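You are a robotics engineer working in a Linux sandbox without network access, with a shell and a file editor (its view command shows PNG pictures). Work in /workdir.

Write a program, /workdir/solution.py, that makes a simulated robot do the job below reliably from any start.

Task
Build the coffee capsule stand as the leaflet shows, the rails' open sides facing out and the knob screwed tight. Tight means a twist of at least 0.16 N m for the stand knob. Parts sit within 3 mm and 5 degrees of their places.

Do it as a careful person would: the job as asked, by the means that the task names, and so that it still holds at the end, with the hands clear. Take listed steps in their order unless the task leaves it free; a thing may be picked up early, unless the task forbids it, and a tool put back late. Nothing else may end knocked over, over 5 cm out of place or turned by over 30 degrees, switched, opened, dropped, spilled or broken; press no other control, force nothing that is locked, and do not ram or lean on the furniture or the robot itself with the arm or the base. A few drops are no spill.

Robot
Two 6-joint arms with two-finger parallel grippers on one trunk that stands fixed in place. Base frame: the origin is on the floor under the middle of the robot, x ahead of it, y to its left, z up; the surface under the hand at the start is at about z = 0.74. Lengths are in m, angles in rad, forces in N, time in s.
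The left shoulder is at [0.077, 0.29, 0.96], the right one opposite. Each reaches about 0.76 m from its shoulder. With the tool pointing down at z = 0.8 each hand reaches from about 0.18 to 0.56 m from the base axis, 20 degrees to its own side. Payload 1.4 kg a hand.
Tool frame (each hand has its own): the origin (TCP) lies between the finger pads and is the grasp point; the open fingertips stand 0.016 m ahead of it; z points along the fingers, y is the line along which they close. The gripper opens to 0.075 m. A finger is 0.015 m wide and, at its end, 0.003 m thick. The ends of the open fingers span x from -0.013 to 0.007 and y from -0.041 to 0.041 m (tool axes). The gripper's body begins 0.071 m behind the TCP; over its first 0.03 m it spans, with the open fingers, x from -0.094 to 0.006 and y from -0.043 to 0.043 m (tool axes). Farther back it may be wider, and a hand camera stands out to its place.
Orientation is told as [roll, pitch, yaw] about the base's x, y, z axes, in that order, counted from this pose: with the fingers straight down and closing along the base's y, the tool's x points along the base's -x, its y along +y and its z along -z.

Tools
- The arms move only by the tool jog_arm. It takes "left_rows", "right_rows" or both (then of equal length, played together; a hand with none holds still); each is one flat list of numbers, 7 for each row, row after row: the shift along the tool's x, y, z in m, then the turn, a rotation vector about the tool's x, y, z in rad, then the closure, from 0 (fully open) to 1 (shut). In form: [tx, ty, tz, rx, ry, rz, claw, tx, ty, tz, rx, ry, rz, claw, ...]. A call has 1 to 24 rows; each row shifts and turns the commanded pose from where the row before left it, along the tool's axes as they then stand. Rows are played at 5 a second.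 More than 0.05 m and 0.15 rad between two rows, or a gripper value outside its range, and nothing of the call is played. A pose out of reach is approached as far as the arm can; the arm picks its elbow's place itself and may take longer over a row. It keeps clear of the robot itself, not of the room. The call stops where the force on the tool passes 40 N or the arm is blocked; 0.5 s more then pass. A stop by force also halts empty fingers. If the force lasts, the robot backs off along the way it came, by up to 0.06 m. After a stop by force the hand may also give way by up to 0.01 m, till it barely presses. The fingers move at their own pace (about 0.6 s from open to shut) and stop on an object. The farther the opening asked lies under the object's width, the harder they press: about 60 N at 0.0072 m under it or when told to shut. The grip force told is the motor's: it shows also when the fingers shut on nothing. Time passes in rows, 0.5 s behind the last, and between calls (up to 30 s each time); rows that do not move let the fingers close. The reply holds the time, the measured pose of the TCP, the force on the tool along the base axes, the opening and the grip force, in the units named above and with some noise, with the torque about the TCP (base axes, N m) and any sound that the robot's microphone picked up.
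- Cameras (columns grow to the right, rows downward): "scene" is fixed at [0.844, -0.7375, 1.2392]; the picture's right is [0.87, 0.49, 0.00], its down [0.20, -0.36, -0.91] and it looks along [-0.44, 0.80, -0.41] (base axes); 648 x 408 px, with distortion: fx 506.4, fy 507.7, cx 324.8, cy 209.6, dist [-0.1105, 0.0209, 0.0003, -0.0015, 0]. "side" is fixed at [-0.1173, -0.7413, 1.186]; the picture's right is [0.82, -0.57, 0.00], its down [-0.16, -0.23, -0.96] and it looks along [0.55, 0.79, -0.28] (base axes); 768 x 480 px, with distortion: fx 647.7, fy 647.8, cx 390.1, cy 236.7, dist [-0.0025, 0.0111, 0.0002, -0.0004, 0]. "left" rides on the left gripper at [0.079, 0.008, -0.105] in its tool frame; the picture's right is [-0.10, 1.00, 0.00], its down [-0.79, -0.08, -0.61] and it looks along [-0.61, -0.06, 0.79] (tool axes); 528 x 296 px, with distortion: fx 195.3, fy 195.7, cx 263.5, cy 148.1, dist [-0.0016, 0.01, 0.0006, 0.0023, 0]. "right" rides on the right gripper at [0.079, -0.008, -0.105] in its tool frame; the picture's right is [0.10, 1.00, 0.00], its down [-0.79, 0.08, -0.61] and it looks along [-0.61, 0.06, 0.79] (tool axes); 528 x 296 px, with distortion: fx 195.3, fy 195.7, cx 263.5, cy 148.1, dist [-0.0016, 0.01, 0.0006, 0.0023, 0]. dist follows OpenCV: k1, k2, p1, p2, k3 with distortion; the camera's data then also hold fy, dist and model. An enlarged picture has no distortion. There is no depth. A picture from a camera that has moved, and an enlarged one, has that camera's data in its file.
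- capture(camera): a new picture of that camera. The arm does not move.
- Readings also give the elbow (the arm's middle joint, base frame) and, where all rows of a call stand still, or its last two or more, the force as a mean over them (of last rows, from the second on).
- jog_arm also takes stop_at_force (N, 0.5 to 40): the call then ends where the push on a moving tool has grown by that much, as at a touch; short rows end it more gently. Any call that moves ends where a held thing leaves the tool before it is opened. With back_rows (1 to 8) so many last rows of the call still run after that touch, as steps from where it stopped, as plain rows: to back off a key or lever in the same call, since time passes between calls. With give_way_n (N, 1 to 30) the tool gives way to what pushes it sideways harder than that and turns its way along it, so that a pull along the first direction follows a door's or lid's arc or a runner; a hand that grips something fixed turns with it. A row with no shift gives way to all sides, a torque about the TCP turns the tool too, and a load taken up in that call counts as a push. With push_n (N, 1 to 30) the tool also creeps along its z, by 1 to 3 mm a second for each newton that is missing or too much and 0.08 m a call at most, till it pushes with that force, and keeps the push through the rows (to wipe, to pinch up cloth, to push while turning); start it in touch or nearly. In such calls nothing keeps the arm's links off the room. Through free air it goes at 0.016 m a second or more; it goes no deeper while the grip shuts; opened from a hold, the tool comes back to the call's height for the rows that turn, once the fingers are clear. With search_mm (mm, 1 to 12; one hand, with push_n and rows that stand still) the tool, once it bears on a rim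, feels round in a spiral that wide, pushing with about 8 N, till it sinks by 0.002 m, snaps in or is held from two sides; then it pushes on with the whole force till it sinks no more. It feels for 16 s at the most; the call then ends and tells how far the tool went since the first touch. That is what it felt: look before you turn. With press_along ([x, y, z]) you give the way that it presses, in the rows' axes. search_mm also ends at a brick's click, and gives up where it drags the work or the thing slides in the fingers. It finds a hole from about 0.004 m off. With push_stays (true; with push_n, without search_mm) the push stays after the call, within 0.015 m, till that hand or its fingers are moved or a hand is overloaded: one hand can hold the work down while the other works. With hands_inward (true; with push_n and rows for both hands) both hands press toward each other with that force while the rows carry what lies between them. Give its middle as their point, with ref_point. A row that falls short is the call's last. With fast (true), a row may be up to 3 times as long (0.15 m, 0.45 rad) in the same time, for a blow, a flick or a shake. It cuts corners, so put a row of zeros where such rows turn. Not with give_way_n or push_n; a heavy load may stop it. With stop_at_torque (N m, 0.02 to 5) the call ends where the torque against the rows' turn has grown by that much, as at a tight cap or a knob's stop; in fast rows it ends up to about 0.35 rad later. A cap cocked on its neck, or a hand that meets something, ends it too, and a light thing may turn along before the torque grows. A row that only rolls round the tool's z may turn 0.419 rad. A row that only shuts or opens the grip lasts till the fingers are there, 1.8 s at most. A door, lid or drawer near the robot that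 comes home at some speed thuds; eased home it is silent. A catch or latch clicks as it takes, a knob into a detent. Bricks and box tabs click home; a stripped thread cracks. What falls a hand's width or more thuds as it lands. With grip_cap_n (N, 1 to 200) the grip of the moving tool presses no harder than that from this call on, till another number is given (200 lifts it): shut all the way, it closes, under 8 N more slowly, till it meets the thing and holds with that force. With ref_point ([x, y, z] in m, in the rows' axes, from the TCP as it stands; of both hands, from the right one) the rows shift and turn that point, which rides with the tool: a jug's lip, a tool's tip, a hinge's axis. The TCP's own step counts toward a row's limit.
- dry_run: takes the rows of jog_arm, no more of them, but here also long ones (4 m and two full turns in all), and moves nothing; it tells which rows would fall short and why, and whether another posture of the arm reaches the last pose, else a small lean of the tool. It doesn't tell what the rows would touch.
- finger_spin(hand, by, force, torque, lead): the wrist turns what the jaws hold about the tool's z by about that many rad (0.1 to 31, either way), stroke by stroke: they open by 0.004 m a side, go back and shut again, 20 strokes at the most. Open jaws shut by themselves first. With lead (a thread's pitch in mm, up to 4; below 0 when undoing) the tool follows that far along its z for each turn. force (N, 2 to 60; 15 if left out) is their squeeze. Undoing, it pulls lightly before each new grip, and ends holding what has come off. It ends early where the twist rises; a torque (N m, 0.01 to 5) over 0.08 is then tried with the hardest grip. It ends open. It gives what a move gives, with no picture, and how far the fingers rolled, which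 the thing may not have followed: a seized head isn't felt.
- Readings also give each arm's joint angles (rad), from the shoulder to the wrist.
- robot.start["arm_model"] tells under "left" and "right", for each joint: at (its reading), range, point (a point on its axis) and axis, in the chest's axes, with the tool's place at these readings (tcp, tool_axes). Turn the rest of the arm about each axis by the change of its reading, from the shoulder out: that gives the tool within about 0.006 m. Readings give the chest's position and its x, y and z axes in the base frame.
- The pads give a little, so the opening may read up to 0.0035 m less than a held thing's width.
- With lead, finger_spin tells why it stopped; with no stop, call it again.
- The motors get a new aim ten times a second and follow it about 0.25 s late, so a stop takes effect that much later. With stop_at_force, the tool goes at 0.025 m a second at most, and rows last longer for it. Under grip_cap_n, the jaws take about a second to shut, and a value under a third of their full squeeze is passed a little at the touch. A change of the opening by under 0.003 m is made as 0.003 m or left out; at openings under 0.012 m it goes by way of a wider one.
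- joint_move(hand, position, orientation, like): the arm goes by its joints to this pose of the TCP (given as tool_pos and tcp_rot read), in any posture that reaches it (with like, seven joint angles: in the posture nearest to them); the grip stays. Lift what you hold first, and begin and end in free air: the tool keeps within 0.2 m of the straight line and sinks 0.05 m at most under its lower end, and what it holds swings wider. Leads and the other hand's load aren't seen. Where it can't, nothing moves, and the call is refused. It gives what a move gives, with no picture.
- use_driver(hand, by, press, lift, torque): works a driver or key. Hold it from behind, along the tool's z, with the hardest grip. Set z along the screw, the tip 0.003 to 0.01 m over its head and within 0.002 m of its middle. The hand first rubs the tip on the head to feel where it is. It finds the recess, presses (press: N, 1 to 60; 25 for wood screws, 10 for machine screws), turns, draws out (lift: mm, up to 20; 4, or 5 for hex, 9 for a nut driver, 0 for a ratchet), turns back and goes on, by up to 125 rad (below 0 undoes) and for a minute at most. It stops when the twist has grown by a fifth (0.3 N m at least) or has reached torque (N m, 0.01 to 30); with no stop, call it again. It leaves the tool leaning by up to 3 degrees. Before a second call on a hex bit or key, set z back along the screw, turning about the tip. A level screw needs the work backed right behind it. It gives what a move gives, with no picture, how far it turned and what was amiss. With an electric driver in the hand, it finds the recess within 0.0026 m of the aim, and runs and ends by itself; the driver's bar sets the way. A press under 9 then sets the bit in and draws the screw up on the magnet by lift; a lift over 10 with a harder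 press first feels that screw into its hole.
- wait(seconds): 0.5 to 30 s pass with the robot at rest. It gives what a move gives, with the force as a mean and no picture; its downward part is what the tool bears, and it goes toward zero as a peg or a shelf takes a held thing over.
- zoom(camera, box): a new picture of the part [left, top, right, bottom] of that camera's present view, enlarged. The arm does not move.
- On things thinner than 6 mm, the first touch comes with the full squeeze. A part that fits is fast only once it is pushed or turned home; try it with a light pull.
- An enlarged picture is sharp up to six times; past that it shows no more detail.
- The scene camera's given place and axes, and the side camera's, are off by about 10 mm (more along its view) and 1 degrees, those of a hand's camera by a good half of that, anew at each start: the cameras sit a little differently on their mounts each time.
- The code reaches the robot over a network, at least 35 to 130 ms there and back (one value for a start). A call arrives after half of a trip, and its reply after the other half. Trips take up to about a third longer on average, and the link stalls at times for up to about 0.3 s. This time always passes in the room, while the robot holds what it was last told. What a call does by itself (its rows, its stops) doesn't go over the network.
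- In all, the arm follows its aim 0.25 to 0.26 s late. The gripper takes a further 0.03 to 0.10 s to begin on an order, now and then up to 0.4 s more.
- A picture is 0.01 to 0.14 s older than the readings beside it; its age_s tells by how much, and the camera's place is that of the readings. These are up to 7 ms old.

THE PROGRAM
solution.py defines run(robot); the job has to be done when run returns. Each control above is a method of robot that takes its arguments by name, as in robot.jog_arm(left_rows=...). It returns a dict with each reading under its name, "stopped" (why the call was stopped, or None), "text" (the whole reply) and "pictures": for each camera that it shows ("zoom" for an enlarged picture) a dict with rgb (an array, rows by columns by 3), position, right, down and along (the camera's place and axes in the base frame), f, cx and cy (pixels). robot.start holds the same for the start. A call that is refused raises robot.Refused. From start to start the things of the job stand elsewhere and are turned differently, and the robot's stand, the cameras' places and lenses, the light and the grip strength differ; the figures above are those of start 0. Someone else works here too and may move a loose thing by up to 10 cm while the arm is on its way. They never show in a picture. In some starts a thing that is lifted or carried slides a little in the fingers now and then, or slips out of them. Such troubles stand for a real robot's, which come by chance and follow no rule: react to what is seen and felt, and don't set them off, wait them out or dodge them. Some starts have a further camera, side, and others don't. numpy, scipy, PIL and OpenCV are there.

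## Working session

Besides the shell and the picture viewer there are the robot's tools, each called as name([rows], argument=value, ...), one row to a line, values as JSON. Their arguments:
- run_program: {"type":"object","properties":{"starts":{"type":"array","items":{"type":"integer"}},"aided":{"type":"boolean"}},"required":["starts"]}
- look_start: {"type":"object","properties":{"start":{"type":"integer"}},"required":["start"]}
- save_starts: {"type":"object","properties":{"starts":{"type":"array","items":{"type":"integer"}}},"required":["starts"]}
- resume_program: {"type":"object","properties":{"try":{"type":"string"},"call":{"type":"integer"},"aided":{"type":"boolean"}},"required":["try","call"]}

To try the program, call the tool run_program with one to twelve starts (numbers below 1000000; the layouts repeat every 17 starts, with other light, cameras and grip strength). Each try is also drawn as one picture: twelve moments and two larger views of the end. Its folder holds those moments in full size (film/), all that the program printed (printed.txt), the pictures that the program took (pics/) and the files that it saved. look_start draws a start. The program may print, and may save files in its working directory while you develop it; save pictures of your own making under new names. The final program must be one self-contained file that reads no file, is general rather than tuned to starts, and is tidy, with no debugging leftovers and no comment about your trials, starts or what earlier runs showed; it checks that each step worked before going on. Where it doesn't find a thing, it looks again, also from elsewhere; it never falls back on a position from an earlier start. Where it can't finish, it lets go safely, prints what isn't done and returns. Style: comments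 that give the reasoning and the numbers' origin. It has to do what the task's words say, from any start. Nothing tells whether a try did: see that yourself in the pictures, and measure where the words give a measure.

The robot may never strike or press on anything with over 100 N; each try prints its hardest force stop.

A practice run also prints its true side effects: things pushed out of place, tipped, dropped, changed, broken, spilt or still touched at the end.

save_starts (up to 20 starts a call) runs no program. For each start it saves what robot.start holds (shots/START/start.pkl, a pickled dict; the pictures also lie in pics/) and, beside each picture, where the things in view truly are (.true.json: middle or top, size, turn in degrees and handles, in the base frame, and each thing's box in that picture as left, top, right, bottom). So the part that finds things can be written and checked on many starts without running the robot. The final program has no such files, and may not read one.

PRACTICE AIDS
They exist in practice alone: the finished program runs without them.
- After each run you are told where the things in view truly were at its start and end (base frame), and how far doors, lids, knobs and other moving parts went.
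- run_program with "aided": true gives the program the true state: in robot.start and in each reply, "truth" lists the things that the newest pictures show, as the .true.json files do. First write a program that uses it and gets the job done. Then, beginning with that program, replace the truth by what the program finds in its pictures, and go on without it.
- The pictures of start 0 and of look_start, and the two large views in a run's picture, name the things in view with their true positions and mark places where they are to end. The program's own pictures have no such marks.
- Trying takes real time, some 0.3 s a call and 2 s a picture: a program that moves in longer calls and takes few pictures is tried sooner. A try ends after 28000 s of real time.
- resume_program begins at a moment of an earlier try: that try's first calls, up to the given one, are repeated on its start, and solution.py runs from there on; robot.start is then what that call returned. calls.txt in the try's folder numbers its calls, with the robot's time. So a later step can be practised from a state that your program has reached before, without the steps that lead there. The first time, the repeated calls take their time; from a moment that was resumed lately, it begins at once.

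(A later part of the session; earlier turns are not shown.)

```bash
cd /workdir && ./lg2 026 170 22
```

```text
== 026_start53 0 be95 bl168 ra214 ra260 ra307 ra357 st382 st388 st419 cr471 kn775 
[382] stand_up . (4s)
[419] stand_up . (5s)
[768] tighten 0.31 friction 0.05 
The stand is built; the knob took 0.31 N m.
== 026_start54 0 st40 be94 bl140 ra184 ra229 ra275 ra318 st324 st351 cr393 kn686 
[35] TROUBLE the bearing is not where it should be sight<grasp<mount
[351] stand_up . (5s)
[631] tighten 0.01 friction 0.05 
[679] tighten 0.28 friction 0.05 
The stand is built; the knob took 0.28 N m.
== 026_start55 0 be90 bl135 ra178 ra224 ra268 ra314 cr357 kn643 
[636] tighten 0.29 friction 0.055 
The stand is built; the knob took 0.29 N m.
== 026_start58 0 be87 bl157 ra208 ra252 ra301 ra342 cr388 kn656 
[649] tighten 0.29 friction 0.06 
The stand is built; the knob took 0.29 N m.
== 026_start60 0 be121 bl170 ra216 ra263 ra311 ra357 st383 cr426 kn699 
[383] stand_up . (4s)
[692] tighten 0.26 friction 0.05 
The stand is built; the knob took 0.26 N m.
== 026_start63 0 be92 bl140 ra190 ra240 ra287 ra342 st348 st373 cr418 kn675 
[373] stand_up . (5s)
[668] tighten 0.29 friction 0.06 
The stand is built; the knob took 0.29 N m.
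== 026_start65 0 be92 bl141 ra186 ra233 ra282 ra329 st358 cr426 kn686 
[358] stand_up . (4s)
[679] tighten 0.30 friction 0.05 
The stand is built; the knob took 0.30 N m.
== 026_start66 0 be97 bl146 ra192 ra238 ra282 ra328 st354 st360 st387 cr430 kn692 
 [92] heard: thud
[354] stand_up . (3s)
[387] stand_up . (5s)
[685] tighten 0.33 friction 0.07 
The stand is built; the knob took 0.33 N m.
```

View /workdir/runs/026_start53/film.png

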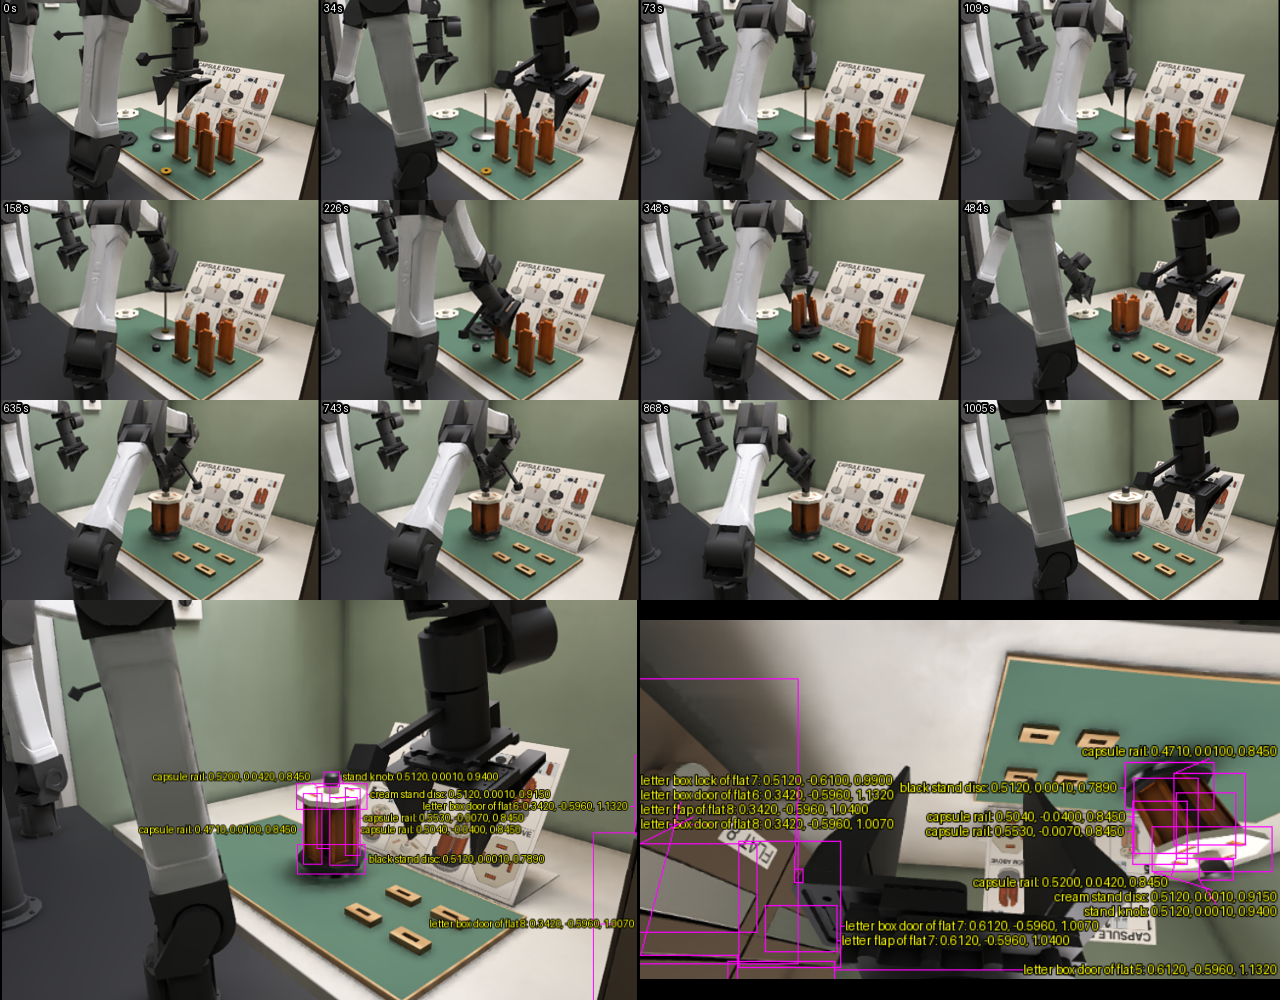

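```bash
cd /workdir && ./rng 026_start66 30 98 | cut -c1-200; grep -l thud runs/0{17,22,26}*/log.txt; for r in runs/026_*; do echo $r; grep -E "plan (bearing|black)" $r/log.txt | cut -c1-100; done
```

```text
 [30] try bearing [374.9 143.5 752. ] tilt 0.3 yaw -0 1.00 1
 [30] try bearing [374.9 143.5 752. ] tilt 0.3 yaw -0 0.99 1
 [30] try bearing [375.2 144.9 751.2] tilt 0.1 yaw -0 0.99 1
 [30] try bearing [375.2 145. 751.2] tilt 0.1 yaw -0 0.99 1
 [30] try bearing [372.9 134.6 756.4] tilt 5.4 yaw -135 0.73 2
 [30] try bearing [373.9 138.6 754.9] tilt 0.8 yaw -135 0.99 2
 [30] try bearing [373.4 137.5 755.7] tilt 8.7 yaw -90 0.68 2
 [30] try bearing [374. 139.8 754.2] tilt 0.6 yaw -90 0.99 2
 [30] try bearing [372.2 134.4 757.6] tilt 9.8 yaw -45 0.66 2
 [30] try bearing [373.6 137.9 755.3] tilt 0.9 yaw -45 0.99 2
[30] search bearing [374.9 143.5 752. ] tilt 0.1 yaw -0 
[30] plan bearing right lean 40 z 10 from 45 to seat 51 
 [35] look r 3.8/0.9 beari:98(0.8/0.2)
 [38] look r 1.5/0.6 beari:98(1.4/0.6)
[42] grasp r lead [-0.9 -1.9 -4.6] gap 30.4 off [-0.6 0.4 0.5 0.2 0.1 0.2] 
 [45] look r 0.3/0.4 *beari:100(1.7/0.6)
 [48] look r 2.8/0.3 foot:95(0.6/0.0) *beari:100(0.5/0.0)
 [52] look r 1.0/0.1 foot:98(0.1/0.0) *beari:100(0.0/0.0)
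[60] lower 11.9 r lead [-0.2 -0.9 -13.2] gap 30.4 
[62] lower 12.0 r lead [-5.1 -6. -13.7] gap 30.4 
[64] lower 11.9 r lead [-4.8 -4.7 -13.4] gap 30.4 
 [67] look r 0.5/0.1 foot:95(0.7/0.0) *beari:100(0.1/1.2)
 [73] look r 0.8/0.3 foot:88(0.5/0.0) *beari:100(0.1/0.0)
[80] lower 10.8 r lead [-0.1 1.6 -7.2] gap 30.4 
[83] lower -2.0 r lead [0.8 1.7 -1.5] gap 30.4 
 [85] look r 0.7/0.2 foot:94(0.8/0.0) *beari:99(0.0/0.4)
[90] lower -0.9 r lead [0. 1.5 -0.7] gap 30.4 
 [92] heard: thud
 [97] look r 0.8/0.2 foot:94(0.2/0.0) beari:99(0.6/0.2)
[97] sits bearing True [-0.3 0.4 -0.3 0.2 -0.1 0.2]
[97] inspect bearing [458. -6.3 768. ] tilt 0.2 yaw 6 
[97] plan black disc left lean 35 z 21 from 44 to seat -24 
runs/017_start34/log.txt
runs/017_start50/log.txt
runs/026_start66/log.txt
runs/026_start53
[45] plan bearing right lean 40 z 10 from 45 to seat 40 
[95] plan black disc right lean 45 z 21 from 65 to seat 25 
runs/026_start54
[30] plan bearing right lean 40 z 10 from 75 to seat 41 
[42] plan bearing right lean 40 z 10 from 60 to seat 26 
[94] plan black disc right lean 45 z 21 from 73 to seat 41 
runs/026_start55
[41] plan bearing right lean 35 z 10 from 60 to seat 31 
[90] plan black disc right lean 40 z 21 from 63 to seat 16 
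runs/026_start58
[36] plan bearing left lean 40 z 10 from -15 to seat -41 
[87] plan black disc left lean 40 z 21 from 65 to seat -26 
runs/026_start60
[50] plan bearing NONE 
[77] plan bearing right lean 35 z 10 from 75 to seat 42 
[121] plan black disc left lean 40 z 21 from 66 to seat -33 
runs/026_start63
[38] plan bearing left lean 35 z 10 from -30 to seat -34 
[92] plan black disc left lean 35 z 21 from 47 to seat -49 
runs/026_start65
[42] plan bearing right lean 40 z 10 from 45 to seat 42 
[92] plan black disc right lean 40 z 21 from 70 to seat 42 
runs/026_start66
[30] plan bearing right lean 40 z 10 from 45 to seat 51 
[97] plan black disc left lean 35 z 21 from 44 to seat -24 
```

```bash
cd /workdir && sed -n 78,96p runs/026_start66/calls.txt | cut -c1-260; ls runs/026_start66
```

```text
78 88.9 s jog_arm
79 89.7 s jog_arm
80 90.5 s jog_arm
81 95.9 s jog_arm
82 101.3 s jog_arm
83 102.3 s jog_arm
84 102.3 s zoom
85 102.4 s zoom
86 104.0 s jog_arm
87 105.0 s jog_arm
88 105.9 s jog_arm
89 106.9 s jog_arm
90 107.7 s jog_arm
91 108.5 s jog_arm
92 109.7 s jog_arm
93 111.7 s jog_arm
94 113.3 s jog_arm
95 114.5 s jog_arm
96 114.6 s zoom
calls.txt
d
film
film.png
log.txt
pics
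printed.txt
solution.py
states.pkl
```

run_program(starts=[101,102,103,104,105,106,107,108,109,110,111,112])

```text
start 101: the program ran to its end; ended at 892 s after 750 calls; force stops 0; side effects: none; picture: runs/027_start101/film.png
truly, at the start (base frame, m): thrust bearing middle [0.483, -0.167, 0.756], turned 165.0 degrees; black stand disc middle [0.347, 0.203, 0.764], turned 88.0 degrees; capsule rail middle [0.528, -0.22, 0.821], turned -90.0 degrees; capsule rail middle [0.528, -0.32, 0.821], turned -90.0 degrees; capsule rail middle [0.428, -0.22, 0.821], turned -90.0 degrees; capsule rail middle [0.428, -0.32, 0.821], turned -90.0 degrees; cream stand disc middle [0.348, 0.031, 0.764], turned 8.0 degrees; stand knob middle [0.399, -0.127, 0.763], turned -141.0 degrees; green work board middle [0.48, -0.05, 0.752], turned -90.0 degrees; capsule stand foot middle [0.51, -0.05, 0.845], turned -90.0 degrees; letter box door of flat 8 middle [0.342, -0.646, 1.007], turned to 0.0 degrees (shut 0.0, open 88.0); letter flap of flat 8 middle [0.342, -0.646, 1.04], turned to -0.0 degrees (shut 0.0, open 80.0); letter box lock of flat 8 middle [0.242, -0.66, 0.99], turned to 0.0 degrees (shut 0.0, open 90.0); letter box door of flat 6 middle [0.342, -0.646, 1.132], turned to 0.0 degrees (shut 0.0, open 88.0); letter box lock of flat 6 middle [0.242, -0.66, 1.115], turned to 0.0 degrees (shut 0.0, open 90.0); letter flap of flat 6 middle [0.342, -0.646, 1.165], turned to -0.0 degrees (shut 0.0, open 80.0)
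truly, at the end (base frame, m): thrust bearing middle [0.511, -0.05, 0.772], turned 98.0 degrees; black stand disc middle [0.511, -0.049, 0.789], turned 164.0 degrees; capsule rail middle [0.522, -0.009, 0.845], turned 164.0 degrees; capsule rail middle [0.499, -0.089, 0.845], turned -16.0 degrees; capsule rail middle [0.551, -0.06, 0.845], turned 73.0 degrees; capsule rail middle [0.471, -0.037, 0.845], turned -107.0 degrees; cream stand disc middle [0.511, -0.049, 0.915], turned -16.0 degrees; stand knob middle [0.511, -0.049, 0.94], turned -142.0 degrees; letter box door of flat 8 middle [0.342, -0.646, 1.007], turned to 0.0 degrees (shut 0.0, open 88.0); letter flap of flat 8 middle [0.342, -0.646, 1.04], turned to -0.0 degrees (shut 0.0, open 80.0); letter box lock of flat 8 middle [0.242, -0.66, 0.99], turned to 0.0 degrees (shut 0.0, open 90.0); letter box door of flat 6 middle [0.342, -0.646, 1.132], turned to 0.0 degrees (shut 0.0, open 88.0); letter box lock of flat 6 middle [0.242, -0.66, 1.115], turned to 0.0 degrees (shut 0.0, open 90.0); letter flap of flat 6 middle [0.342, -0.646, 1.165], turned to -0.0 degrees (shut 0.0, open 80.0); letter box lock of flat 7 middle [0.512, -0.66, 0.99], turned to 0.0 degrees (shut 0.0, open 90.0); letter box lock of flat 5 middle [0.512, -0.66, 1.115], turned to 0.0 degrees (shut 0.0, open 90.0)
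truly, parts that move: letter box door of flat 8 turns from 0 (shut) to 88 (open) degrees: 0 at the start, 0 to 0 on the way, 0 at the end; letter flap of flat 8 turns from 0 (shut) to 80 (open) degrees: -0 at the start, -0 to -0 on the way, -0 at the end; letter box lock of flat 8 turns from 0 (shut) to 90 (open) degrees: 0 at the start, 0 to 0 on the way, 0 at the end; letter box door of flat 6 turns from 0 (shut) to 88 (open) degrees: 0 at the start, 0 to 0 on the way, 0 at the end; letter box lock of flat 6 turns from 0 (shut) to 90 (open) degrees: 0 at the start, 0 to 0 on the way, 0 at the end; letter flap of flat 6 turns from 0 (shut) to 80 (open) degrees: -0 at the start, -0 to -0 on the way, -0 at the end; letter box lock of flat 7 turns from 0 (shut) to 90 (open) degrees: 0 at the start, 0 to 0 on the way, 0 at the end; letter box lock of flat 5 turns from 0 (shut) to 90 (open) degrees: 0 at the start, 0 to 0 on the way, 0 at the end

start 102: the program ran to its end; ended at 839 s after 714 calls; force stops 0; side effects: none; picture: runs/027_start102/film.png
truly, at the start (base frame, m): thrust bearing middle [0.356, 0.107, 0.756], turned -151.0 degrees; black stand disc middle [0.329, 0.349, 0.764], turned 13.0 degrees; capsule rail middle [0.478, -0.17, 0.821], turned -90.0 degrees; capsule rail middle [0.478, -0.27, 0.821], turned -90.0 degrees; capsule rail middle [0.378, -0.17, 0.821], turned -90.0 degrees; capsule rail middle [0.378, -0.27, 0.821], turned -90.0 degrees; cream stand disc middle [0.51, 0.168, 0.764], turned 46.0 degrees; stand knob middle [0.31, -0.046, 0.763], turned -175.0 degrees; letter flap of flat 8 middle [0.292, -0.596, 1.04], turned to -0.0 degrees (shut 0.0, open 80.0); letter box door of flat 8 middle [0.292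, -0.596, 1.007], turned to 0.0 degrees (shut 0.0, open 88.0); letter box lock of flat 8 middle [0.192, -0.61, 0.99], turned to 0.0 degrees (shut 0.0, open 90.0); letter box door of flat 6 middle [0.292, -0.596, 1.132], turned to 0.0 degrees (shut 0.0, open 88.0); letter box door of flat 7 middle [0.562, -0.596, 1.007], turned to 0.0 degrees (shut 0.0, open 88.0); letter flap of flat 7 middle [0.562, -0.596, 1.04], turned to -0.0 degrees (shut 0.0, open 80.0); capsule stand foot middle [0.46, 0.0, 0.845], turned -90.0 degrees; green work board middle [0.43, 0.0, 0.752], turned -90.0 degrees
truly, at the end (base frame, m): thrust bearing middle [0.46, 0.0, 0.772], turned -160.0 degrees; black stand disc middle [0.461, 0.0, 0.789], turned 82.0 degrees; capsule rail middle [0.466, 0.041, 0.845], turned 171.0 degrees; capsule rail middle [0.455, -0.042, 0.845], turned -8.0 degrees; capsule rail middle [0.502, -0.006, 0.845], turned 81.0 degrees; capsule rail middle [0.419, 0.006, 0.845], turned -100.0 degrees; cream stand disc middle [0.461, 0.0, 0.915], turned -8.0 degrees; stand knob middle [0.461, 0.0, 0.94], turned -145.0 degrees; letter box door of flat 8 middle [0.292, -0.596, 1.007], turned to 0.0 degrees (shut 0.0, open 88.0); letter flap of flat 8 middle [0.292, -0.596, 1.04], turned to -0.0 degrees (shut 0.0, open 80.0); letter box door of flat 6 middle [0.292, -0.596, 1.132], turned to 0.0 degrees (shut 0.0, open 88.0); letter box lock of flat 7 middle [0.462, -0.61, 0.99], turned to 0.0 degrees (shut 0.0, open 90.0); letter box door of flat 7 middle [0.562, -0.596, 1.007], turned to 0.0 degrees (shut 0.0, open 88.0); letter flap of flat 7 middle [0.562, -0.596, 1.04], turned to -0.0 degrees (shut 0.0, open 80.0); letter box door of flat 5 middle [0.562, -0.596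, 1.132], turned to 0.0 degrees (shut 0.0, open 88.0)
truly, parts that move: letter flap of flat 8 turns from 0 (shut) to 80 (open) degrees: -0 at the start, -0 to -0 on the way, -0 at the end; letter box door of flat 8 turns from 0 (shut) to 88 (open) degrees: 0 at the start, 0 to 0 on the way, 0 at the end; letter box lock of flat 8 turns from 0 (shut) to 90 (open) degrees: 0 at the start, 0 to 0 on the way, 0 at the end; letter box door of flat 6 turns from 0 (shut) to 88 (open) degrees: 0 at the start, 0 to 0 on the way, 0 at the end; letter box door of flat 7 turns from 0 (shut) to 88 (open) degrees: 0 at the start, 0 to 0 on the way, 0 at the end; letter flap of flat 7 turns from 0 (shut) to 80 (open) degrees: -0 at the start, -0 to -0 on the way, -0 at the end; letter box lock of flat 7 turns from 0 (shut) to 90 (open) degrees: 0 at the start, 0 to 0 on the way, 0 at the end; letter box lock of flat 5 turns from 0 (shut) to 90 (open) degrees: 0 at the start, 0 to 0 on the way, 0 at the end

start 103: the program ran to its end; ended at 1229 s after 927 calls; force stops 0; side effects: none; picture: runs/027_start103/film.png
truly, at the start (base frame, m): thrust bearing middle [0.355, 0.085, 0.756], turned 68.0 degrees; black stand disc middle [0.241, 0.007, 0.764], turned -177.0 degrees; capsule rail middle [0.428, -0.22, 0.821], turned -90.0 degrees; capsule rail middle [0.428, -0.32, 0.821], turned -90.0 degrees; capsule rail middle [0.328, -0.22, 0.821], turned -90.0 degrees; capsule rail middle [0.328, -0.32, 0.821], turned -90.0 degrees; cream stand disc middle [0.519, 0.2, 0.764], turned 68.0 degrees; stand knob middle [0.277, -0.123, 0.763], turned -122.0 degrees; capsule stand foot middle [0.41, -0.05, 0.845], turned -90.0 degrees; green work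 board middle [0.38, -0.05, 0.752], turned -90.0 degrees
truly, at the end (base frame, m): thrust bearing middle [0.411, -0.051, 0.772], turned 34.0 degrees; black stand disc middle [0.411, -0.05, 0.789], turned -100.0 degrees; capsule rail middle [0.452, -0.057, 0.845], turned 80.0 degrees; capsule rail middle [0.37, -0.043, 0.845], turned -102.0 degrees; capsule rail middle [0.403, -0.091, 0.845], turned -10.0 degrees; capsule rail middle [0.419, -0.009, 0.845], turned 168.0 degrees; cream stand disc middle [0.411, -0.05, 0.915], turned 80.0 degrees; stand knob middle [0.411, -0.05, 0.94], turned -97.0 degrees; letter box door of flat 8 middle [0.242, -0.646, 1.007], turned to 0.0 degrees (shut 0.0, open 88.0); letter box lock of flat 7 middle [0.412, -0.66, 0.99], turned to 0.0 degrees (shut 0.0, open 90.0); letter box door of flat 7 middle [0.512, -0.646, 1.007], turned to 0.0 degrees (shut 0.0, open 88.0); letter flap of flat 7 middle [0.512, -0.646, 1.04], turned to -0.0 degrees (shut 0.0, open 80.0); letter box door of flat 5 middle [0.512, -0.646, 1.132], turned to 0.0 degrees (shut 0.0, open 88.0); green work board middle [0.38, -0.05, 0.752], turned -90.0 degrees; capsule stand foot middle [0.411, -0.05, 0.845], turned -91.0 degrees
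truly, parts that move: letter box door of flat 8 turns from 0 (shut) to 88 (open) degrees: 0 at the start, 0 to 0 on the way, 0 at the end; letter box door of flat 7 turns from 0 (shut) to 88 (open) degrees: 0 at the start, 0 to 0 on the way, 0 at the end; letter flap of flat 8 turns from 0 (shut) to 80 (open) degrees: -0 at the start, -0 to -0 on the way, -0 at the end; letter box door of flat 6 turns from 0 (shut) to 88 (open) degrees: 0 at the start, 0 to 0 on the way, 0 at the end; letter box lock of flat 7 turns from 0 (shut) to 90 (open) degrees: 0 at the start, 0 to 0 on the way, 0 at the end; letter box lock of flat 8 turns from 0 (shut) to 90 (open) degrees: 0 at the start, 0 to 0 on the way, 0 at the end; letter flap of flat 7 turns from 0 (shut) to 80 (open) degrees: -0 at the start, -0 to -0 on the way, -0 at the end; letter box door of flat 5 turns from 0 (shut) to 88 (open) degrees: 0 at the start, 0 to 0 on the way, 0 at the end

start 104: the program ran to its end; ended at 761 s after 653 calls; force stops 0; side effects: none; picture: runs/027_start104/film.png
truly, at the start (base frame, m): thrust bearing middle [0.34, -0.196, 0.756], turned 88.0 degrees; black stand disc middle [0.351, 0.08, 0.764], turned 125.0 degrees; capsule rail middle [0.528, -0.17, 0.821], turned -90.0 degrees; capsule rail middle [0.528, -0.27, 0.821], turned -90.0 degrees; capsule rail middle [0.428, -0.17, 0.821], turned -90.0 degrees; capsule rail middle [0.428, -0.27, 0.821], turned -90.0 degrees; cream stand disc middle [0.516, 0.296, 0.764], turned 145.0 degrees; stand knob middle [0.407, -0.069, 0.763], turned 50.0 degrees; letter box lock of flat 8 middle [0.242, -0.61, 0.99], turned to 0.0 degrees (shut 0.0, open 90.0); letter flap of flat 8 middle [0.342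, -0.596, 1.04], turned to -0.0 degrees (shut 0.0, open 80.0); letter box door of flat 8 middle [0.342, -0.596, 1.007], turned to 0.0 degrees (shut 0.0, open 88.0); letter box lock of flat 6 middle [0.242, -0.61, 1.115], turned to 0.0 degrees (shut 0.0, open 90.0); letter box door of flat 6 middle [0.342, -0.596, 1.132], turned to 0.0 degrees (shut 0.0, open 88.0); letter flap of flat 6 middle [0.342, -0.596, 1.165], turned to -0.0 degrees (shut 0.0, open 80.0); letter box lock of flat 7 middle [0.512, -0.61, 0.99], turned to 0.0 degrees (shut 0.0, open 90.0); letter box lock of flat 5 middle [0.512, -0.61, 1.115], turned to 0.0 degrees (shut 0.0, open 90.0)
truly, at the end (base frame, m): thrust bearing middle [0.51, 0.0, 0.772], turned 111.0 degrees; black stand disc middle [0.51, 0.0, 0.789], turned -102.0 degrees; capsule rail middle [0.519, 0.041, 0.845], turned 167.0 degrees; capsule rail middle [0.502, -0.041, 0.845], turned -12.0 degrees; capsule rail middle [0.551, -0.008, 0.845], turned 77.0 degrees; capsule rail middle [0.469, 0.009, 0.845], turned -103.0 degrees; cream stand disc middle [0.51, 0.0, 0.915], turned 78.0 degrees; stand knob middle [0.51, 0.0, 0.94], turned 42.0 degrees; letter box door of flat 8 middle [0.342, -0.596, 1.007], turned to 0.0 degrees (shut 0.0, open 88.0); letter flap of flat 8 middle [0.342, -0.596, 1.04], turned to -0.0 degrees (shut 0.0, open 80.0); letter box lock of flat 8 middle [0.242, -0.61, 0.99], turned to 0.0 degrees (shut 0.0, open 90.0); letter box door of flat 6 middle [0.342, -0.596, 1.132], turned to 0.0 degrees (shut 0.0, open 88.0); letter box lock of flat 6 middle [0.242, -0.61, 1.115], turned to 0.0 degrees (shut 0.0, open 90.0); letter flap of flat 6 middle [0.342, -0.596, 1.165], turned to -0.0 degrees (shut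 0.0, open 80.0); letter box lock of flat 7 middle [0.512, -0.61, 0.99], turned to 0.0 degrees (shut 0.0, open 90.0); letter box lock of flat 5 middle [0.512, -0.61, 1.115], turned to 0.0 degrees (shut 0.0, open 90.0)
truly, parts that move: letter box lock of flat 8 turns from 0 (shut) to 90 (open) degrees: 0 at the start, 0 to 0 on the way, 0 at the end; letter flap of flat 8 turns from 0 (shut) to 80 (open) degrees: -0 at the start, -0 to -0 on the way, -0 at the end; letter box door of flat 8 turns from 0 (shut) to 88 (open) degrees: 0 at the start, 0 to 0 on the way, 0 at the end; letter box lock of flat 6 turns from 0 (shut) to 90 (open) degrees: 0 at the start, 0 to 0 on the way, 0 at the end; letter box door of flat 6 turns from 0 (shut) to 88 (open) degrees: 0 at the start, 0 to 0 on the way, 0 at the end; letter flap of flat 6 turns from 0 (shut) to 80 (open) degrees: -0 at the start, -0 to -0 on the way, -0 at the end; letter box lock of flat 7 turns from 0 (shut) to 90 (open) degrees: 0 at the start, 0 to 0 on the way, 0 at the end; letter box lock of flat 5 turns from 0 (shut) to 90 (open) degrees: 0 at the start, 0 to 0 on the way, 0 at the end

start 105: the program ran to its end; ended at 870 s after 718 calls; force stops 0; side effects: none; picture: runs/027_start105/film.png
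truly, at the start (base frame, m): thrust bearing middle [0.293, 0.039, 0.756], turned 18.0 degrees; black stand disc middle [0.312, 0.236, 0.764], turned -122.0 degrees; capsule rail middle [0.478, -0.17, 0.821], turned -90.0 degrees; capsule rail middle [0.478, -0.27, 0.821], turned -90.0 degrees; capsule rail middle [0.378, -0.17, 0.821], turned -90.0 degrees; capsule rail middle [0.378, -0.27, 0.821], turned -90.0 degrees; cream stand disc middle [0.579, 0.186, 0.764], turned -132.0 degrees; stand knob middle [0.368, -0.019, 0.763], turned 144.0 degrees; letter box door of flat 8 middle [0.292, -0.596, 1.007], turned to 0.0 degrees (shut 0.0, open 88.0); letter flap of flat 8 middle [0.292, -0.596, 1.04], turned to -0.0 degrees (shut 0.0, open 80.0); letter box lock of flat 8 middle [0.192, -0.61, 0.99], turned to 0.0 degrees (shut 0.0, open 90.0); letter box door of flat 6 middle [0.292, -0.596, 1.132], turned to 0.0 degrees (shut 0.0, open 88.0); letter box lock of flat 6 middle [0.192, -0.61, 1.115], turned to 0.0 degrees (shut 0.0, open 90.0); letter flap of flat 6 middle [0.292, -0.596, 1.165], turned to -0.0 degrees (shut 0.0, open 80.0); letter box lock of flat 7 middle [0.462, -0.61, 0.99], turned to 0.0 degrees (shut 0.0, open 90.0); letter box lock of flat 5 middle [0.462, -0.61, 1.115], turned to 0.0 degrees (shut 0.0, open 90.0)
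truly, at the end (base frame, m): thrust bearing middle [0.46, 0.0, 0.772], turned -37.0 degrees; black stand disc middle [0.46, 0.001, 0.789], turned -7.0 degrees; capsule rail middle [0.466, 0.042, 0.845], turned 173.0 degrees; capsule rail middle [0.456, -0.041, 0.845], turned -7.0 degrees; capsule rail middle [0.502, -0.004, 0.845], turned 83.0 degrees; capsule rail middle [0.419, 0.006, 0.845], turned -98.0 degrees; cream stand disc middle [0.461, 0.0, 0.915], turned 173.0 degrees; stand knob middle [0.46, 0.0, 0.94], turned 155.0 degrees; letter box door of flat 8 middle [0.292, -0.596, 1.007], turned to 0.0 degrees (shut 0.0, open 88.0); letter flap of flat 8 middle [0.292, -0.596, 1.04], turned to -0.0 degrees (shut 0.0, open 80.0); letter box lock of flat 8 middle [0.192, -0.61, 0.99], turned to 0.0 degrees (shut 0.0, open 90.0); letter box door of flat 6 middle [0.292, -0.596, 1.132], turned to 0.0 degrees (shut 0.0, open 88.0); letter flap of flat 6 middle [0.292, -0.596, 1.165], turned to -0.0 degrees (shut 0.0, open 80.0); letter box lock of flat 6 middle [0.192, -0.61, 1.115], turned to 0.0 degrees (shut 0.0, open 90.0); letter box lock of flat 7 middle [0.462, -0.61, 0.99], turned to 0.0 degrees (shut 0.0, open 90.0); letter box lock of flat 5 middle [0.462, -0.61, 1.115], turned to 0.0 degrees (shut 0.0, open 90.0)
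truly, parts that move: letter box door of flat 8 turns from 0 (shut) to 88 (open) degrees: 0 at the start, 0 to 0 on the way, 0 at the end; letter flap of flat 8 turns from 0 (shut) to 80 (open) degrees: -0 at the start, -0 to -0 on the way, -0 at the end; letter box lock of flat 8 turns from 0 (shut) to 90 (open) degrees: 0 at the start, 0 to 0 on the way, 0 at the end; letter box door of flat 6 turns from 0 (shut) to 88 (open) degrees: 0 at the start, 0 to 0 on the way, 0 at the end; letter box lock of flat 6 turns from 0 (shut) to 90 (open) degrees: 0 at the start, 0 to 0 on the way, 0 at the end; letter flap of flat 6 turns from 0 (shut) to 80 (open) degrees: -0 at the start, -0 to -0 on the way, -0 at the end; letter box lock of flat 7 turns from 0 (shut) to 90 (open) degrees: 0 at the start, 0 to 0 on the way, 0 at the end; letter box lock of flat 5 turns from 0 (shut) to 90 (open) degrees: 0 at the start, 0 to 0 on the way, 0 at the end

start 106: the program ran to its end; ended at 751 s after 617 calls; force stops 0; side effects: none; picture: runs/027_start106/film.png
truly, at the start (base frame, m): thrust bearing middle [0.323, 0.048, 0.756], turned 29.0 degrees; black stand disc middle [0.335, 0.201, 0.764], turned 138.0 degrees; capsule rail middle [0.478, -0.27, 0.821], turned -90.0 degrees; capsule rail middle [0.478, -0.37, 0.821], turned -90.0 degrees; capsule rail middle [0.378, -0.27, 0.821], turned -90.0 degrees; capsule rail middle [0.378, -0.37, 0.821], turned -90.0 degrees; cream stand disc middle [0.511, 0.121, 0.764], turned 81.0 degrees; stand knob middle [0.345, -0.044, 0.763], turned 159.0 degrees; letter box door of flat 8 middle [0.292, -0.696, 1.007], turned to 0.0 degrees (shut 0.0, open 88.0); letter box lock of flat 8 middle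 [0.192, -0.71, 0.99], turned to 0.0 degrees (shut 0.0, open 90.0); letter flap of flat 8 middle [0.292, -0.696, 1.04], turned to -0.0 degrees (shut 0.0, open 80.0); letter box lock of flat 6 middle [0.192, -0.71, 1.115], turned to 0.0 degrees (shut 0.0, open 90.0); letter box door of flat 6 middle [0.292, -0.696, 1.132], turned to 0.0 degrees (shut 0.0, open 88.0); letter flap of flat 6 middle [0.292, -0.696, 1.165], turned to -0.0 degrees (shut 0.0, open 80.0); letter box lock of flat 7 middle [0.462, -0.71, 0.99], turned to 0.0 degrees (shut 0.0, open 90.0); green work board middle [0.43, -0.1, 0.752], turned -90.0 degrees
truly, at the end (base frame, m): thrust bearing middle [0.461, -0.1, 0.772], turned -1.0 degrees; black stand disc middle [0.461, -0.1, 0.789], turned -110.0 degrees; capsule rail middle [0.475, -0.061, 0.845], turned 158.0 degrees; capsule rail middle [0.446, -0.138, 0.845], turned -21.0 degrees; capsule rail middle [0.5, -0.115, 0.845], turned 68.0 degrees; capsule rail middle [0.422, -0.085, 0.845], turned -112.0 degrees; cream stand disc middle [0.461, -0.1, 0.915], turned 69.0 degrees; stand knob middle [0.461, -0.1, 0.94], turned 127.0 degrees; letter box door of flat 8 middle [0.292, -0.696, 1.007], turned to 0.0 degrees (shut 0.0, open 88.0); letter flap of flat 8 middle [0.292, -0.696, 1.04], turned to -0.0 degrees (shut 0.0, open 80.0); letter box door of flat 6 middle [0.292, -0.696, 1.132], turned to 0.0 degrees (shut 0.0, open 88.0); letter box lock of flat 8 middle [0.192, -0.71, 0.99], turned to 0.0 degrees (shut 0.0, open 90.0); letter flap of flat 6 middle [0.292, -0.696, 1.165], turned to -0.0 degrees (shut 0.0, open 80.0); letter box lock of flat 6 middle [0.192, -0.71, 1.115], turned to 0.0 degrees (shut 0.0, open 90.0); letter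 box lock of flat 7 middle [0.462, -0.71, 0.99], turned to 0.0 degrees (shut 0.0, open 90.0); letter box lock of flat 5 middle [0.462, -0.71, 1.115], turned to 0.0 degrees (shut 0.0, open 90.0)
truly, parts that move: letter box door of flat 8 turns from 0 (shut) to 88 (open) degrees: 0 at the start, 0 to 0 on the way, 0 at the end; letter box lock of flat 8 turns from 0 (shut) to 90 (open) degrees: 0 at the start, 0 to 0 on the way, 0 at the end; letter flap of flat 8 turns from 0 (shut) to 80 (open) degrees: -0 at the start, -0 to -0 on the way, -0 at the end; letter box lock of flat 6 turns from 0 (shut) to 90 (open) degrees: 0 at the start, 0 to 0 on the way, 0 at the end; letter box door of flat 6 turns from 0 (shut) to 88 (open) degrees: 0 at the start, 0 to 0 on the way, 0 at the end; letter flap of flat 6 turns from 0 (shut) to 80 (open) degrees: -0 at the start, -0 to -0 on the way, -0 at the end; letter box lock of flat 7 turns from 0 (shut) to 90 (open) degrees: 0 at the start, 0 to 0 on the way, 0 at the end; letter box lock of flat 5 turns from 0 (shut) to 90 (open) degrees: 0 at the start, 0 to 0 on the way, 0 at the end

start 107: the program ran to its end; ended at 879 s after 740 calls; force stops 0; side effects: none; picture: runs/027_start107/film.png
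truly, at the start (base frame, m): thrust bearing middle [0.265, 0.11, 0.754], turned 53.0 degrees; black stand disc middle [0.355, 0.326, 0.764], turned -123.0 degrees; capsule rail middle [0.478, -0.17, 0.821], turned -90.0 degrees; capsule rail middle [0.478, -0.27, 0.821], turned -90.0 degrees; capsule rail middle [0.378, -0.17, 0.821], turned -90.0 degrees; capsule rail middle [0.378, -0.27, 0.821], turned -90.0 degrees; cream stand disc middle [0.563, 0.188, 0.764], turned -116.0 degrees; stand knob middle [0.351, 0.084, 0.763], turned -80.0 degrees; capsule stand foot middle [0.46, 0.0, 0.845], turned -90.0 degrees; green work board middle [0.43, 0.0, 0.752], turned -90.0 degrees
truly, at the end (base frame, m): thrust bearing middle [0.461, 0.0, 0.772], turned -9.0 degrees; black stand disc middle [0.46, 0.0, 0.789], turned -6.0 degrees; capsule rail middle [0.465, 0.041, 0.845], turned 173.0 degrees; capsule rail middle [0.456, -0.041, 0.845], turned -6.0 degrees; capsule rail middle [0.501, -0.004, 0.845], turned 82.0 degrees; capsule rail middle [0.418, 0.005, 0.845], turned -96.0 degrees; cream stand disc middle [0.46, 0.0, 0.915], turned -96.0 degrees; stand knob middle [0.46, 0.0, 0.94], turned -90.0 degrees; letter box door of flat 8 middle [0.292, -0.596, 1.007], turned to 0.0 degrees (shut 0.0, open 88.0); letter flap of flat 8 middle [0.292, -0.596, 1.04], turned to -0.0 degrees (shut 0.0, open 80.0); letter box door of flat 6 middle [0.292, -0.596, 1.132], turned to 0.0 degrees (shut 0.0, open 88.0); letter box lock of flat 7 middle [0.462, -0.61, 0.99], turned to 0.0 degrees (shut 0.0, open 90.0); letter box door of flat 7 middle [0.562, -0.596, 1.007], turned to 0.0 degrees (shut 0.0, open 88.0); letter flap of flat 7 middle [0.562, -0.596, 1.04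], turned to -0.0 degrees (shut 0.0, open 80.0); letter box door of flat 5 middle [0.562, -0.596, 1.132], turned to 0.0 degrees (shut 0.0, open 88.0)
truly, parts that move: letter box door of flat 7 turns from 0 (shut) to 88 (open) degrees: 0 at the start, 0 to 0 on the way, 0 at the end; letter box door of flat 5 turns from 0 (shut) to 88 (open) degrees: 0 at the start, 0 to 0 on the way, 0 at the end; letter box lock of flat 7 turns from 0 (shut) to 90 (open) degrees: 0 at the start, 0 to 0 on the way, 0 at the end; letter box door of flat 8 turns from 0 (shut) to 88 (open) degrees: 0 at the start, 0 to 0 on the way, 0 at the end; letter flap of flat 8 turns from 0 (shut) to 80 (open) degrees: -0 at the start, -0 to -0 on the way, -0 at the end; letter box door of flat 6 turns from 0 (shut) to 88 (open) degrees: 0 at the start, 0 to 0 on the way, 0 at the end; letter box lock of flat 8 turns from 0 (shut) to 90 (open) degrees: 0 at the start, 0 to 0 on the way, 0 at the end; letter box lock of flat 5 turns from 0 (shut) to 90 (open) degrees: 0 at the start, 0 to 0 on the way, 0 at the end

start 108: the program ran to its end; ended at 850 s after 701 calls; force stops 0; side effects: none; picture: runs/027_start108/film.png
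truly, at the start (base frame, m): thrust bearing middle [0.569, -0.179, 0.756], turned -73.0 degrees; black stand disc middle [0.322, 0.065, 0.764], turned 83.0 degrees; capsule rail middle [0.478, -0.27, 0.821], turned -90.0 degrees; capsule rail middle [0.478, -0.37, 0.821], turned -90.0 degrees; capsule rail middle [0.378, -0.27, 0.821], turned -90.0 degrees; capsule rail middle [0.378, -0.37, 0.821], turned -90.0 degrees; cream stand disc middle [0.531, 0.141, 0.764], turned 16.0 degrees; stand knob middle [0.346, -0.106, 0.763], turned 158.0 degrees; green work board middle [0.43, -0.1, 0.752], turned -90.0 degrees; capsule stand foot middle [0.46, -0.1, 0.845], turned -90.0 degrees; letter box door of flat 8 middle [0.292, -0.696, 1.007], turned to 0.0 degrees (shut 0.0, open 88.0); letter box door of flat 6 middle [0.292, -0.696, 1.132], turned to 0.0 degrees (shut 0.0, open 88.0)
truly, at the end (base frame, m): thrust bearing middle [0.461, -0.1, 0.772], turned -48.0 degrees; black stand disc middle [0.461, -0.1, 0.789], turned 160.0 degrees; capsule rail middle [0.475, -0.061, 0.845], turned 158.0 degrees; capsule rail middle [0.447, -0.139, 0.845], turned -21.0 degrees; capsule rail middle [0.5, -0.114, 0.845], turned 70.0 degrees; capsule rail middle [0.422, -0.085, 0.845], turned -110.0 degrees; cream stand disc middle [0.461, -0.1, 0.915], turned -21.0 degrees; stand knob middle [0.461, -0.1, 0.94], turned 136.0 degrees; letter box door of flat 8 middle [0.292, -0.696, 1.007], turned to 0.0 degrees (shut 0.0, open 88.0); letter box door of flat 6 middle [0.292, -0.696, 1.132], turned to 0.0 degrees (shut 0.0, open 88.0); letter box lock of flat 7 middle [0.462, -0.71, 0.99], turned to 0.0 degrees (shut 0.0, open 90.0); letter box door of flat 7 middle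 [0.562, -0.696, 1.007], turned to 0.0 degrees (shut 0.0, open 88.0); letter flap of flat 7 middle [0.562, -0.696, 1.04], turned to -0.0 degrees (shut 0.0, open 80.0); letter box door of flat 5 middle [0.562, -0.696, 1.132], turned to 0.0 degrees (shut 0.0, open 88.0); green work board middle [0.43, -0.1, 0.752], turned -90.0 degrees; capsule stand foot middle [0.461, -0.1, 0.845], turned -91.0 degrees
truly, parts that move: letter box door of flat 8 turns from 0 (shut) to 88 (open) degrees: 0 at the start, 0 to 0 on the way, 0 at the end; letter box door of flat 6 turns from 0 (shut) to 88 (open) degrees: 0 at the start, 0 to 0 on the way, 0 at the end; letter flap of flat 8 turns from 0 (shut) to 80 (open) degrees: -0 at the start, -0 to -0 on the way, -0 at the end; letter box door of flat 7 turns from 0 (shut) to 88 (open) degrees: 0 at the start, 0 to 0 on the way, 0 at the end; letter flap of flat 7 turns from 0 (shut) to 80 (open) degrees: -0 at the start, -0 to -0 on the way, -0 at the end; letter box door of flat 5 turns from 0 (shut) to 88 (open) degrees: 0 at the start, 0 to 0 on the way, 0 at the end; letter flap of flat 5 turns from 0 (shut) to 80 (open) degrees: -0 at the start, -0 to -0 on the way, -0 at the end; letter box lock of flat 8 turns from 0 (shut) to 90 (open) degrees: 0 at the start, 0 to 0 on the way, 0 at the end

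start 109: the program ran to its end; ended at 811 s after 653 calls; force stops 0; side effects: none; picture: runs/027_start109/film.png
truly, at the start (base frame, m): thrust bearing middle [0.407, 0.13, 0.756], turned 89.0 degrees; black stand disc middle [0.309, 0.325, 0.764], turned -145.0 degrees; capsule rail middle [0.478, -0.17, 0.821], turned -90.0 degrees; capsule rail middle [0.478, -0.27, 0.821], turned -90.0 degrees; capsule rail middle [0.378, -0.17, 0.821], turned -90.0 degrees; capsule rail middle [0.378, -0.27, 0.821], turned -90.0 degrees; cream stand disc middle [0.536, 0.292, 0.764], turned -160.0 degrees; stand knob middle [0.34, -0.033, 0.763], turned 112.0 degrees; green work board middle [0.43, 0.0, 0.752], turned -90.0 degrees; capsule stand foot middle [0.46, 0.0, 0.845], turned -90.0 degrees
truly, at the end (base frame, m): thrust bearing middle [0.46, 0.0, 0.772], turned 54.0 degrees; black stand disc middle [0.46, 0.0, 0.789], turned -97.0 degrees; capsule rail middle [0.466, 0.041, 0.845], turned 171.0 degrees; capsule rail middle [0.455, -0.041, 0.845], turned -7.0 degrees; capsule rail middle [0.501, -0.005, 0.845], turned 83.0 degrees; capsule rail middle [0.419, 0.006, 0.845], turned -99.0 degrees; cream stand disc middle [0.46, 0.0, 0.915], turned 172.0 degrees; stand knob middle [0.46, 0.0, 0.94], turned 109.0 degrees; letter box door of flat 8 middle [0.292, -0.596, 1.007], turned to 0.0 degrees (shut 0.0, open 88.0); letter flap of flat 8 middle [0.292, -0.596, 1.04], turned to -0.0 degrees (shut 0.0, open 80.0); letter box door of flat 6 middle [0.292, -0.596, 1.132], turned to 0.0 degrees (shut 0.0, open 88.0); letter box lock of flat 7 middle [0.462, -0.61, 0.99], turned to 0.0 degrees (shut 0.0, open 90.0); letter box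 door of flat 7 middle [0.562, -0.596, 1.007], turned to 0.0 degrees (shut 0.0, open 88.0); letter flap of flat 7 middle [0.562, -0.596, 1.04], turned to -0.0 degrees (shut 0.0, open 80.0); letter box door of flat 5 middle [0.562, -0.596, 1.132], turned to 0.0 degrees (shut 0.0, open 88.0); letter box door of flat 3 middle [0.562, -0.596, 1.257], turned to 0.0 degrees (shut 0.0, open 88.0)
truly, parts that move: letter box door of flat 8 turns from 0 (shut) to 88 (open) degrees: 0 at the start, 0 to 0 on the way, 0 at the end; letter box door of flat 6 turns from 0 (shut) to 88 (open) degrees: 0 at the start, 0 to 0 on the way, 0 at the end; letter box door of flat 7 turns from 0 (shut) to 88 (open) degrees: 0 at the start, 0 to 0 on the way, 0 at the end; letter box lock of flat 7 turns from 0 (shut) to 90 (open) degrees: 0 at the start, 0 to 0 on the way, 0 at the end; letter flap of flat 8 turns from 0 (shut) to 80 (open) degrees: -0 at the start, -0 to -0 on the way, -0 at the end; letter box lock of flat 8 turns from 0 (shut) to 90 (open) degrees: 0 at the start, 0 to 0 on the way, 0 at the end; letter box lock of flat 6 turns from 0 (shut) to 90 (open) degrees: 0 at the start, 0 to 0 on the way, 0 at the end; letter box door of flat 5 turns from 0 (shut) to 88 (open) degrees: 0 at the start, 0 to 0 on the way, 0 at the end

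start 110: the program ran to its end; ended at 947 s after 749 calls; force stops 0; side effects: none; picture: runs/027_start110/film.png
truly, at the start (base frame, m): thrust bearing middle [0.327, -0.037, 0.756], turned 162.0 degrees; black stand disc middle [0.426, 0.264, 0.764], turned 10.0 degrees; capsule rail middle [0.528, -0.22, 0.821], turned -90.0 degrees; capsule rail middle [0.528, -0.32, 0.821], turned -90.0 degrees; capsule rail middle [0.428, -0.22, 0.821], turned -90.0 degrees; capsule rail middle [0.428, -0.32, 0.821], turned -90.0 degrees; cream stand disc middle [0.622, 0.115, 0.764], turned 35.0 degrees; stand knob middle [0.372, 0.05, 0.763], turned -14.0 degrees; green work board middle [0.48, -0.05, 0.752], turned -90.0 degrees; capsule stand foot middle [0.51, -0.05, 0.845], turned -90.0 degrees; letter box door of flat 8 middle [0.342, -0.646, 1.007], turned to 0.0 degrees (shut 0.0, open 88.0); letter flap of flat 8 middle [0.342, -0.646, 1.04], turned to -0.0 degrees (shut 0.0, open 80.0); letter box lock of flat 8 middle [0.242, -0.66, 0.99], turned to 0.0 degrees (shut 0.0, open 90.0)
truly, at the end (base frame, m): thrust bearing middle [0.512, -0.05, 0.772], turned 130.0 degrees; black stand disc middle [0.511, -0.05, 0.789], turned 74.0 degrees; capsule rail middle [0.523, -0.01, 0.845], turned 163.0 degrees; capsule rail middle [0.5, -0.09, 0.845], turned -16.0 degrees; capsule rail middle [0.551, -0.061, 0.845], turned 73.0 degrees; capsule rail middle [0.471, -0.038, 0.845], turned -107.0 degrees; cream stand disc middle [0.511, -0.05, 0.915], turned -16.0 degrees; stand knob middle [0.511, -0.05, 0.94], turned -46.0 degrees; letter box door of flat 8 middle [0.342, -0.646, 1.007], turned to 0.0 degrees (shut 0.0, open 88.0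); letter flap of flat 8 middle [0.342, -0.646, 1.04], turned to -0.0 degrees (shut 0.0, open 80.0); letter box lock of flat 8 middle [0.242, -0.66, 0.99], turned to 0.0 degrees (shut 0.0, open 90.0); letter box door of flat 6 middle [0.342, -0.646, 1.132], turned to 0.0 degrees (shut 0.0, open 88.0); letter box lock of flat 7 middle [0.512, -0.66, 0.99], turned to 0.0 degrees (shut 0.0, open 90.0); letter box door of flat 7 middle [0.612, -0.646, 1.007], turned to 0.0 degrees (shut 0.0, open 88.0); letter flap of flat 7 middle [0.612, -0.646, 1.04], turned to -0.0 degrees (shut 0.0, open 80.0); letter box door of flat 5 middle [0.612, -0.646, 1.132], turned to 0.0 degrees (shut 0.0, open 88.0)
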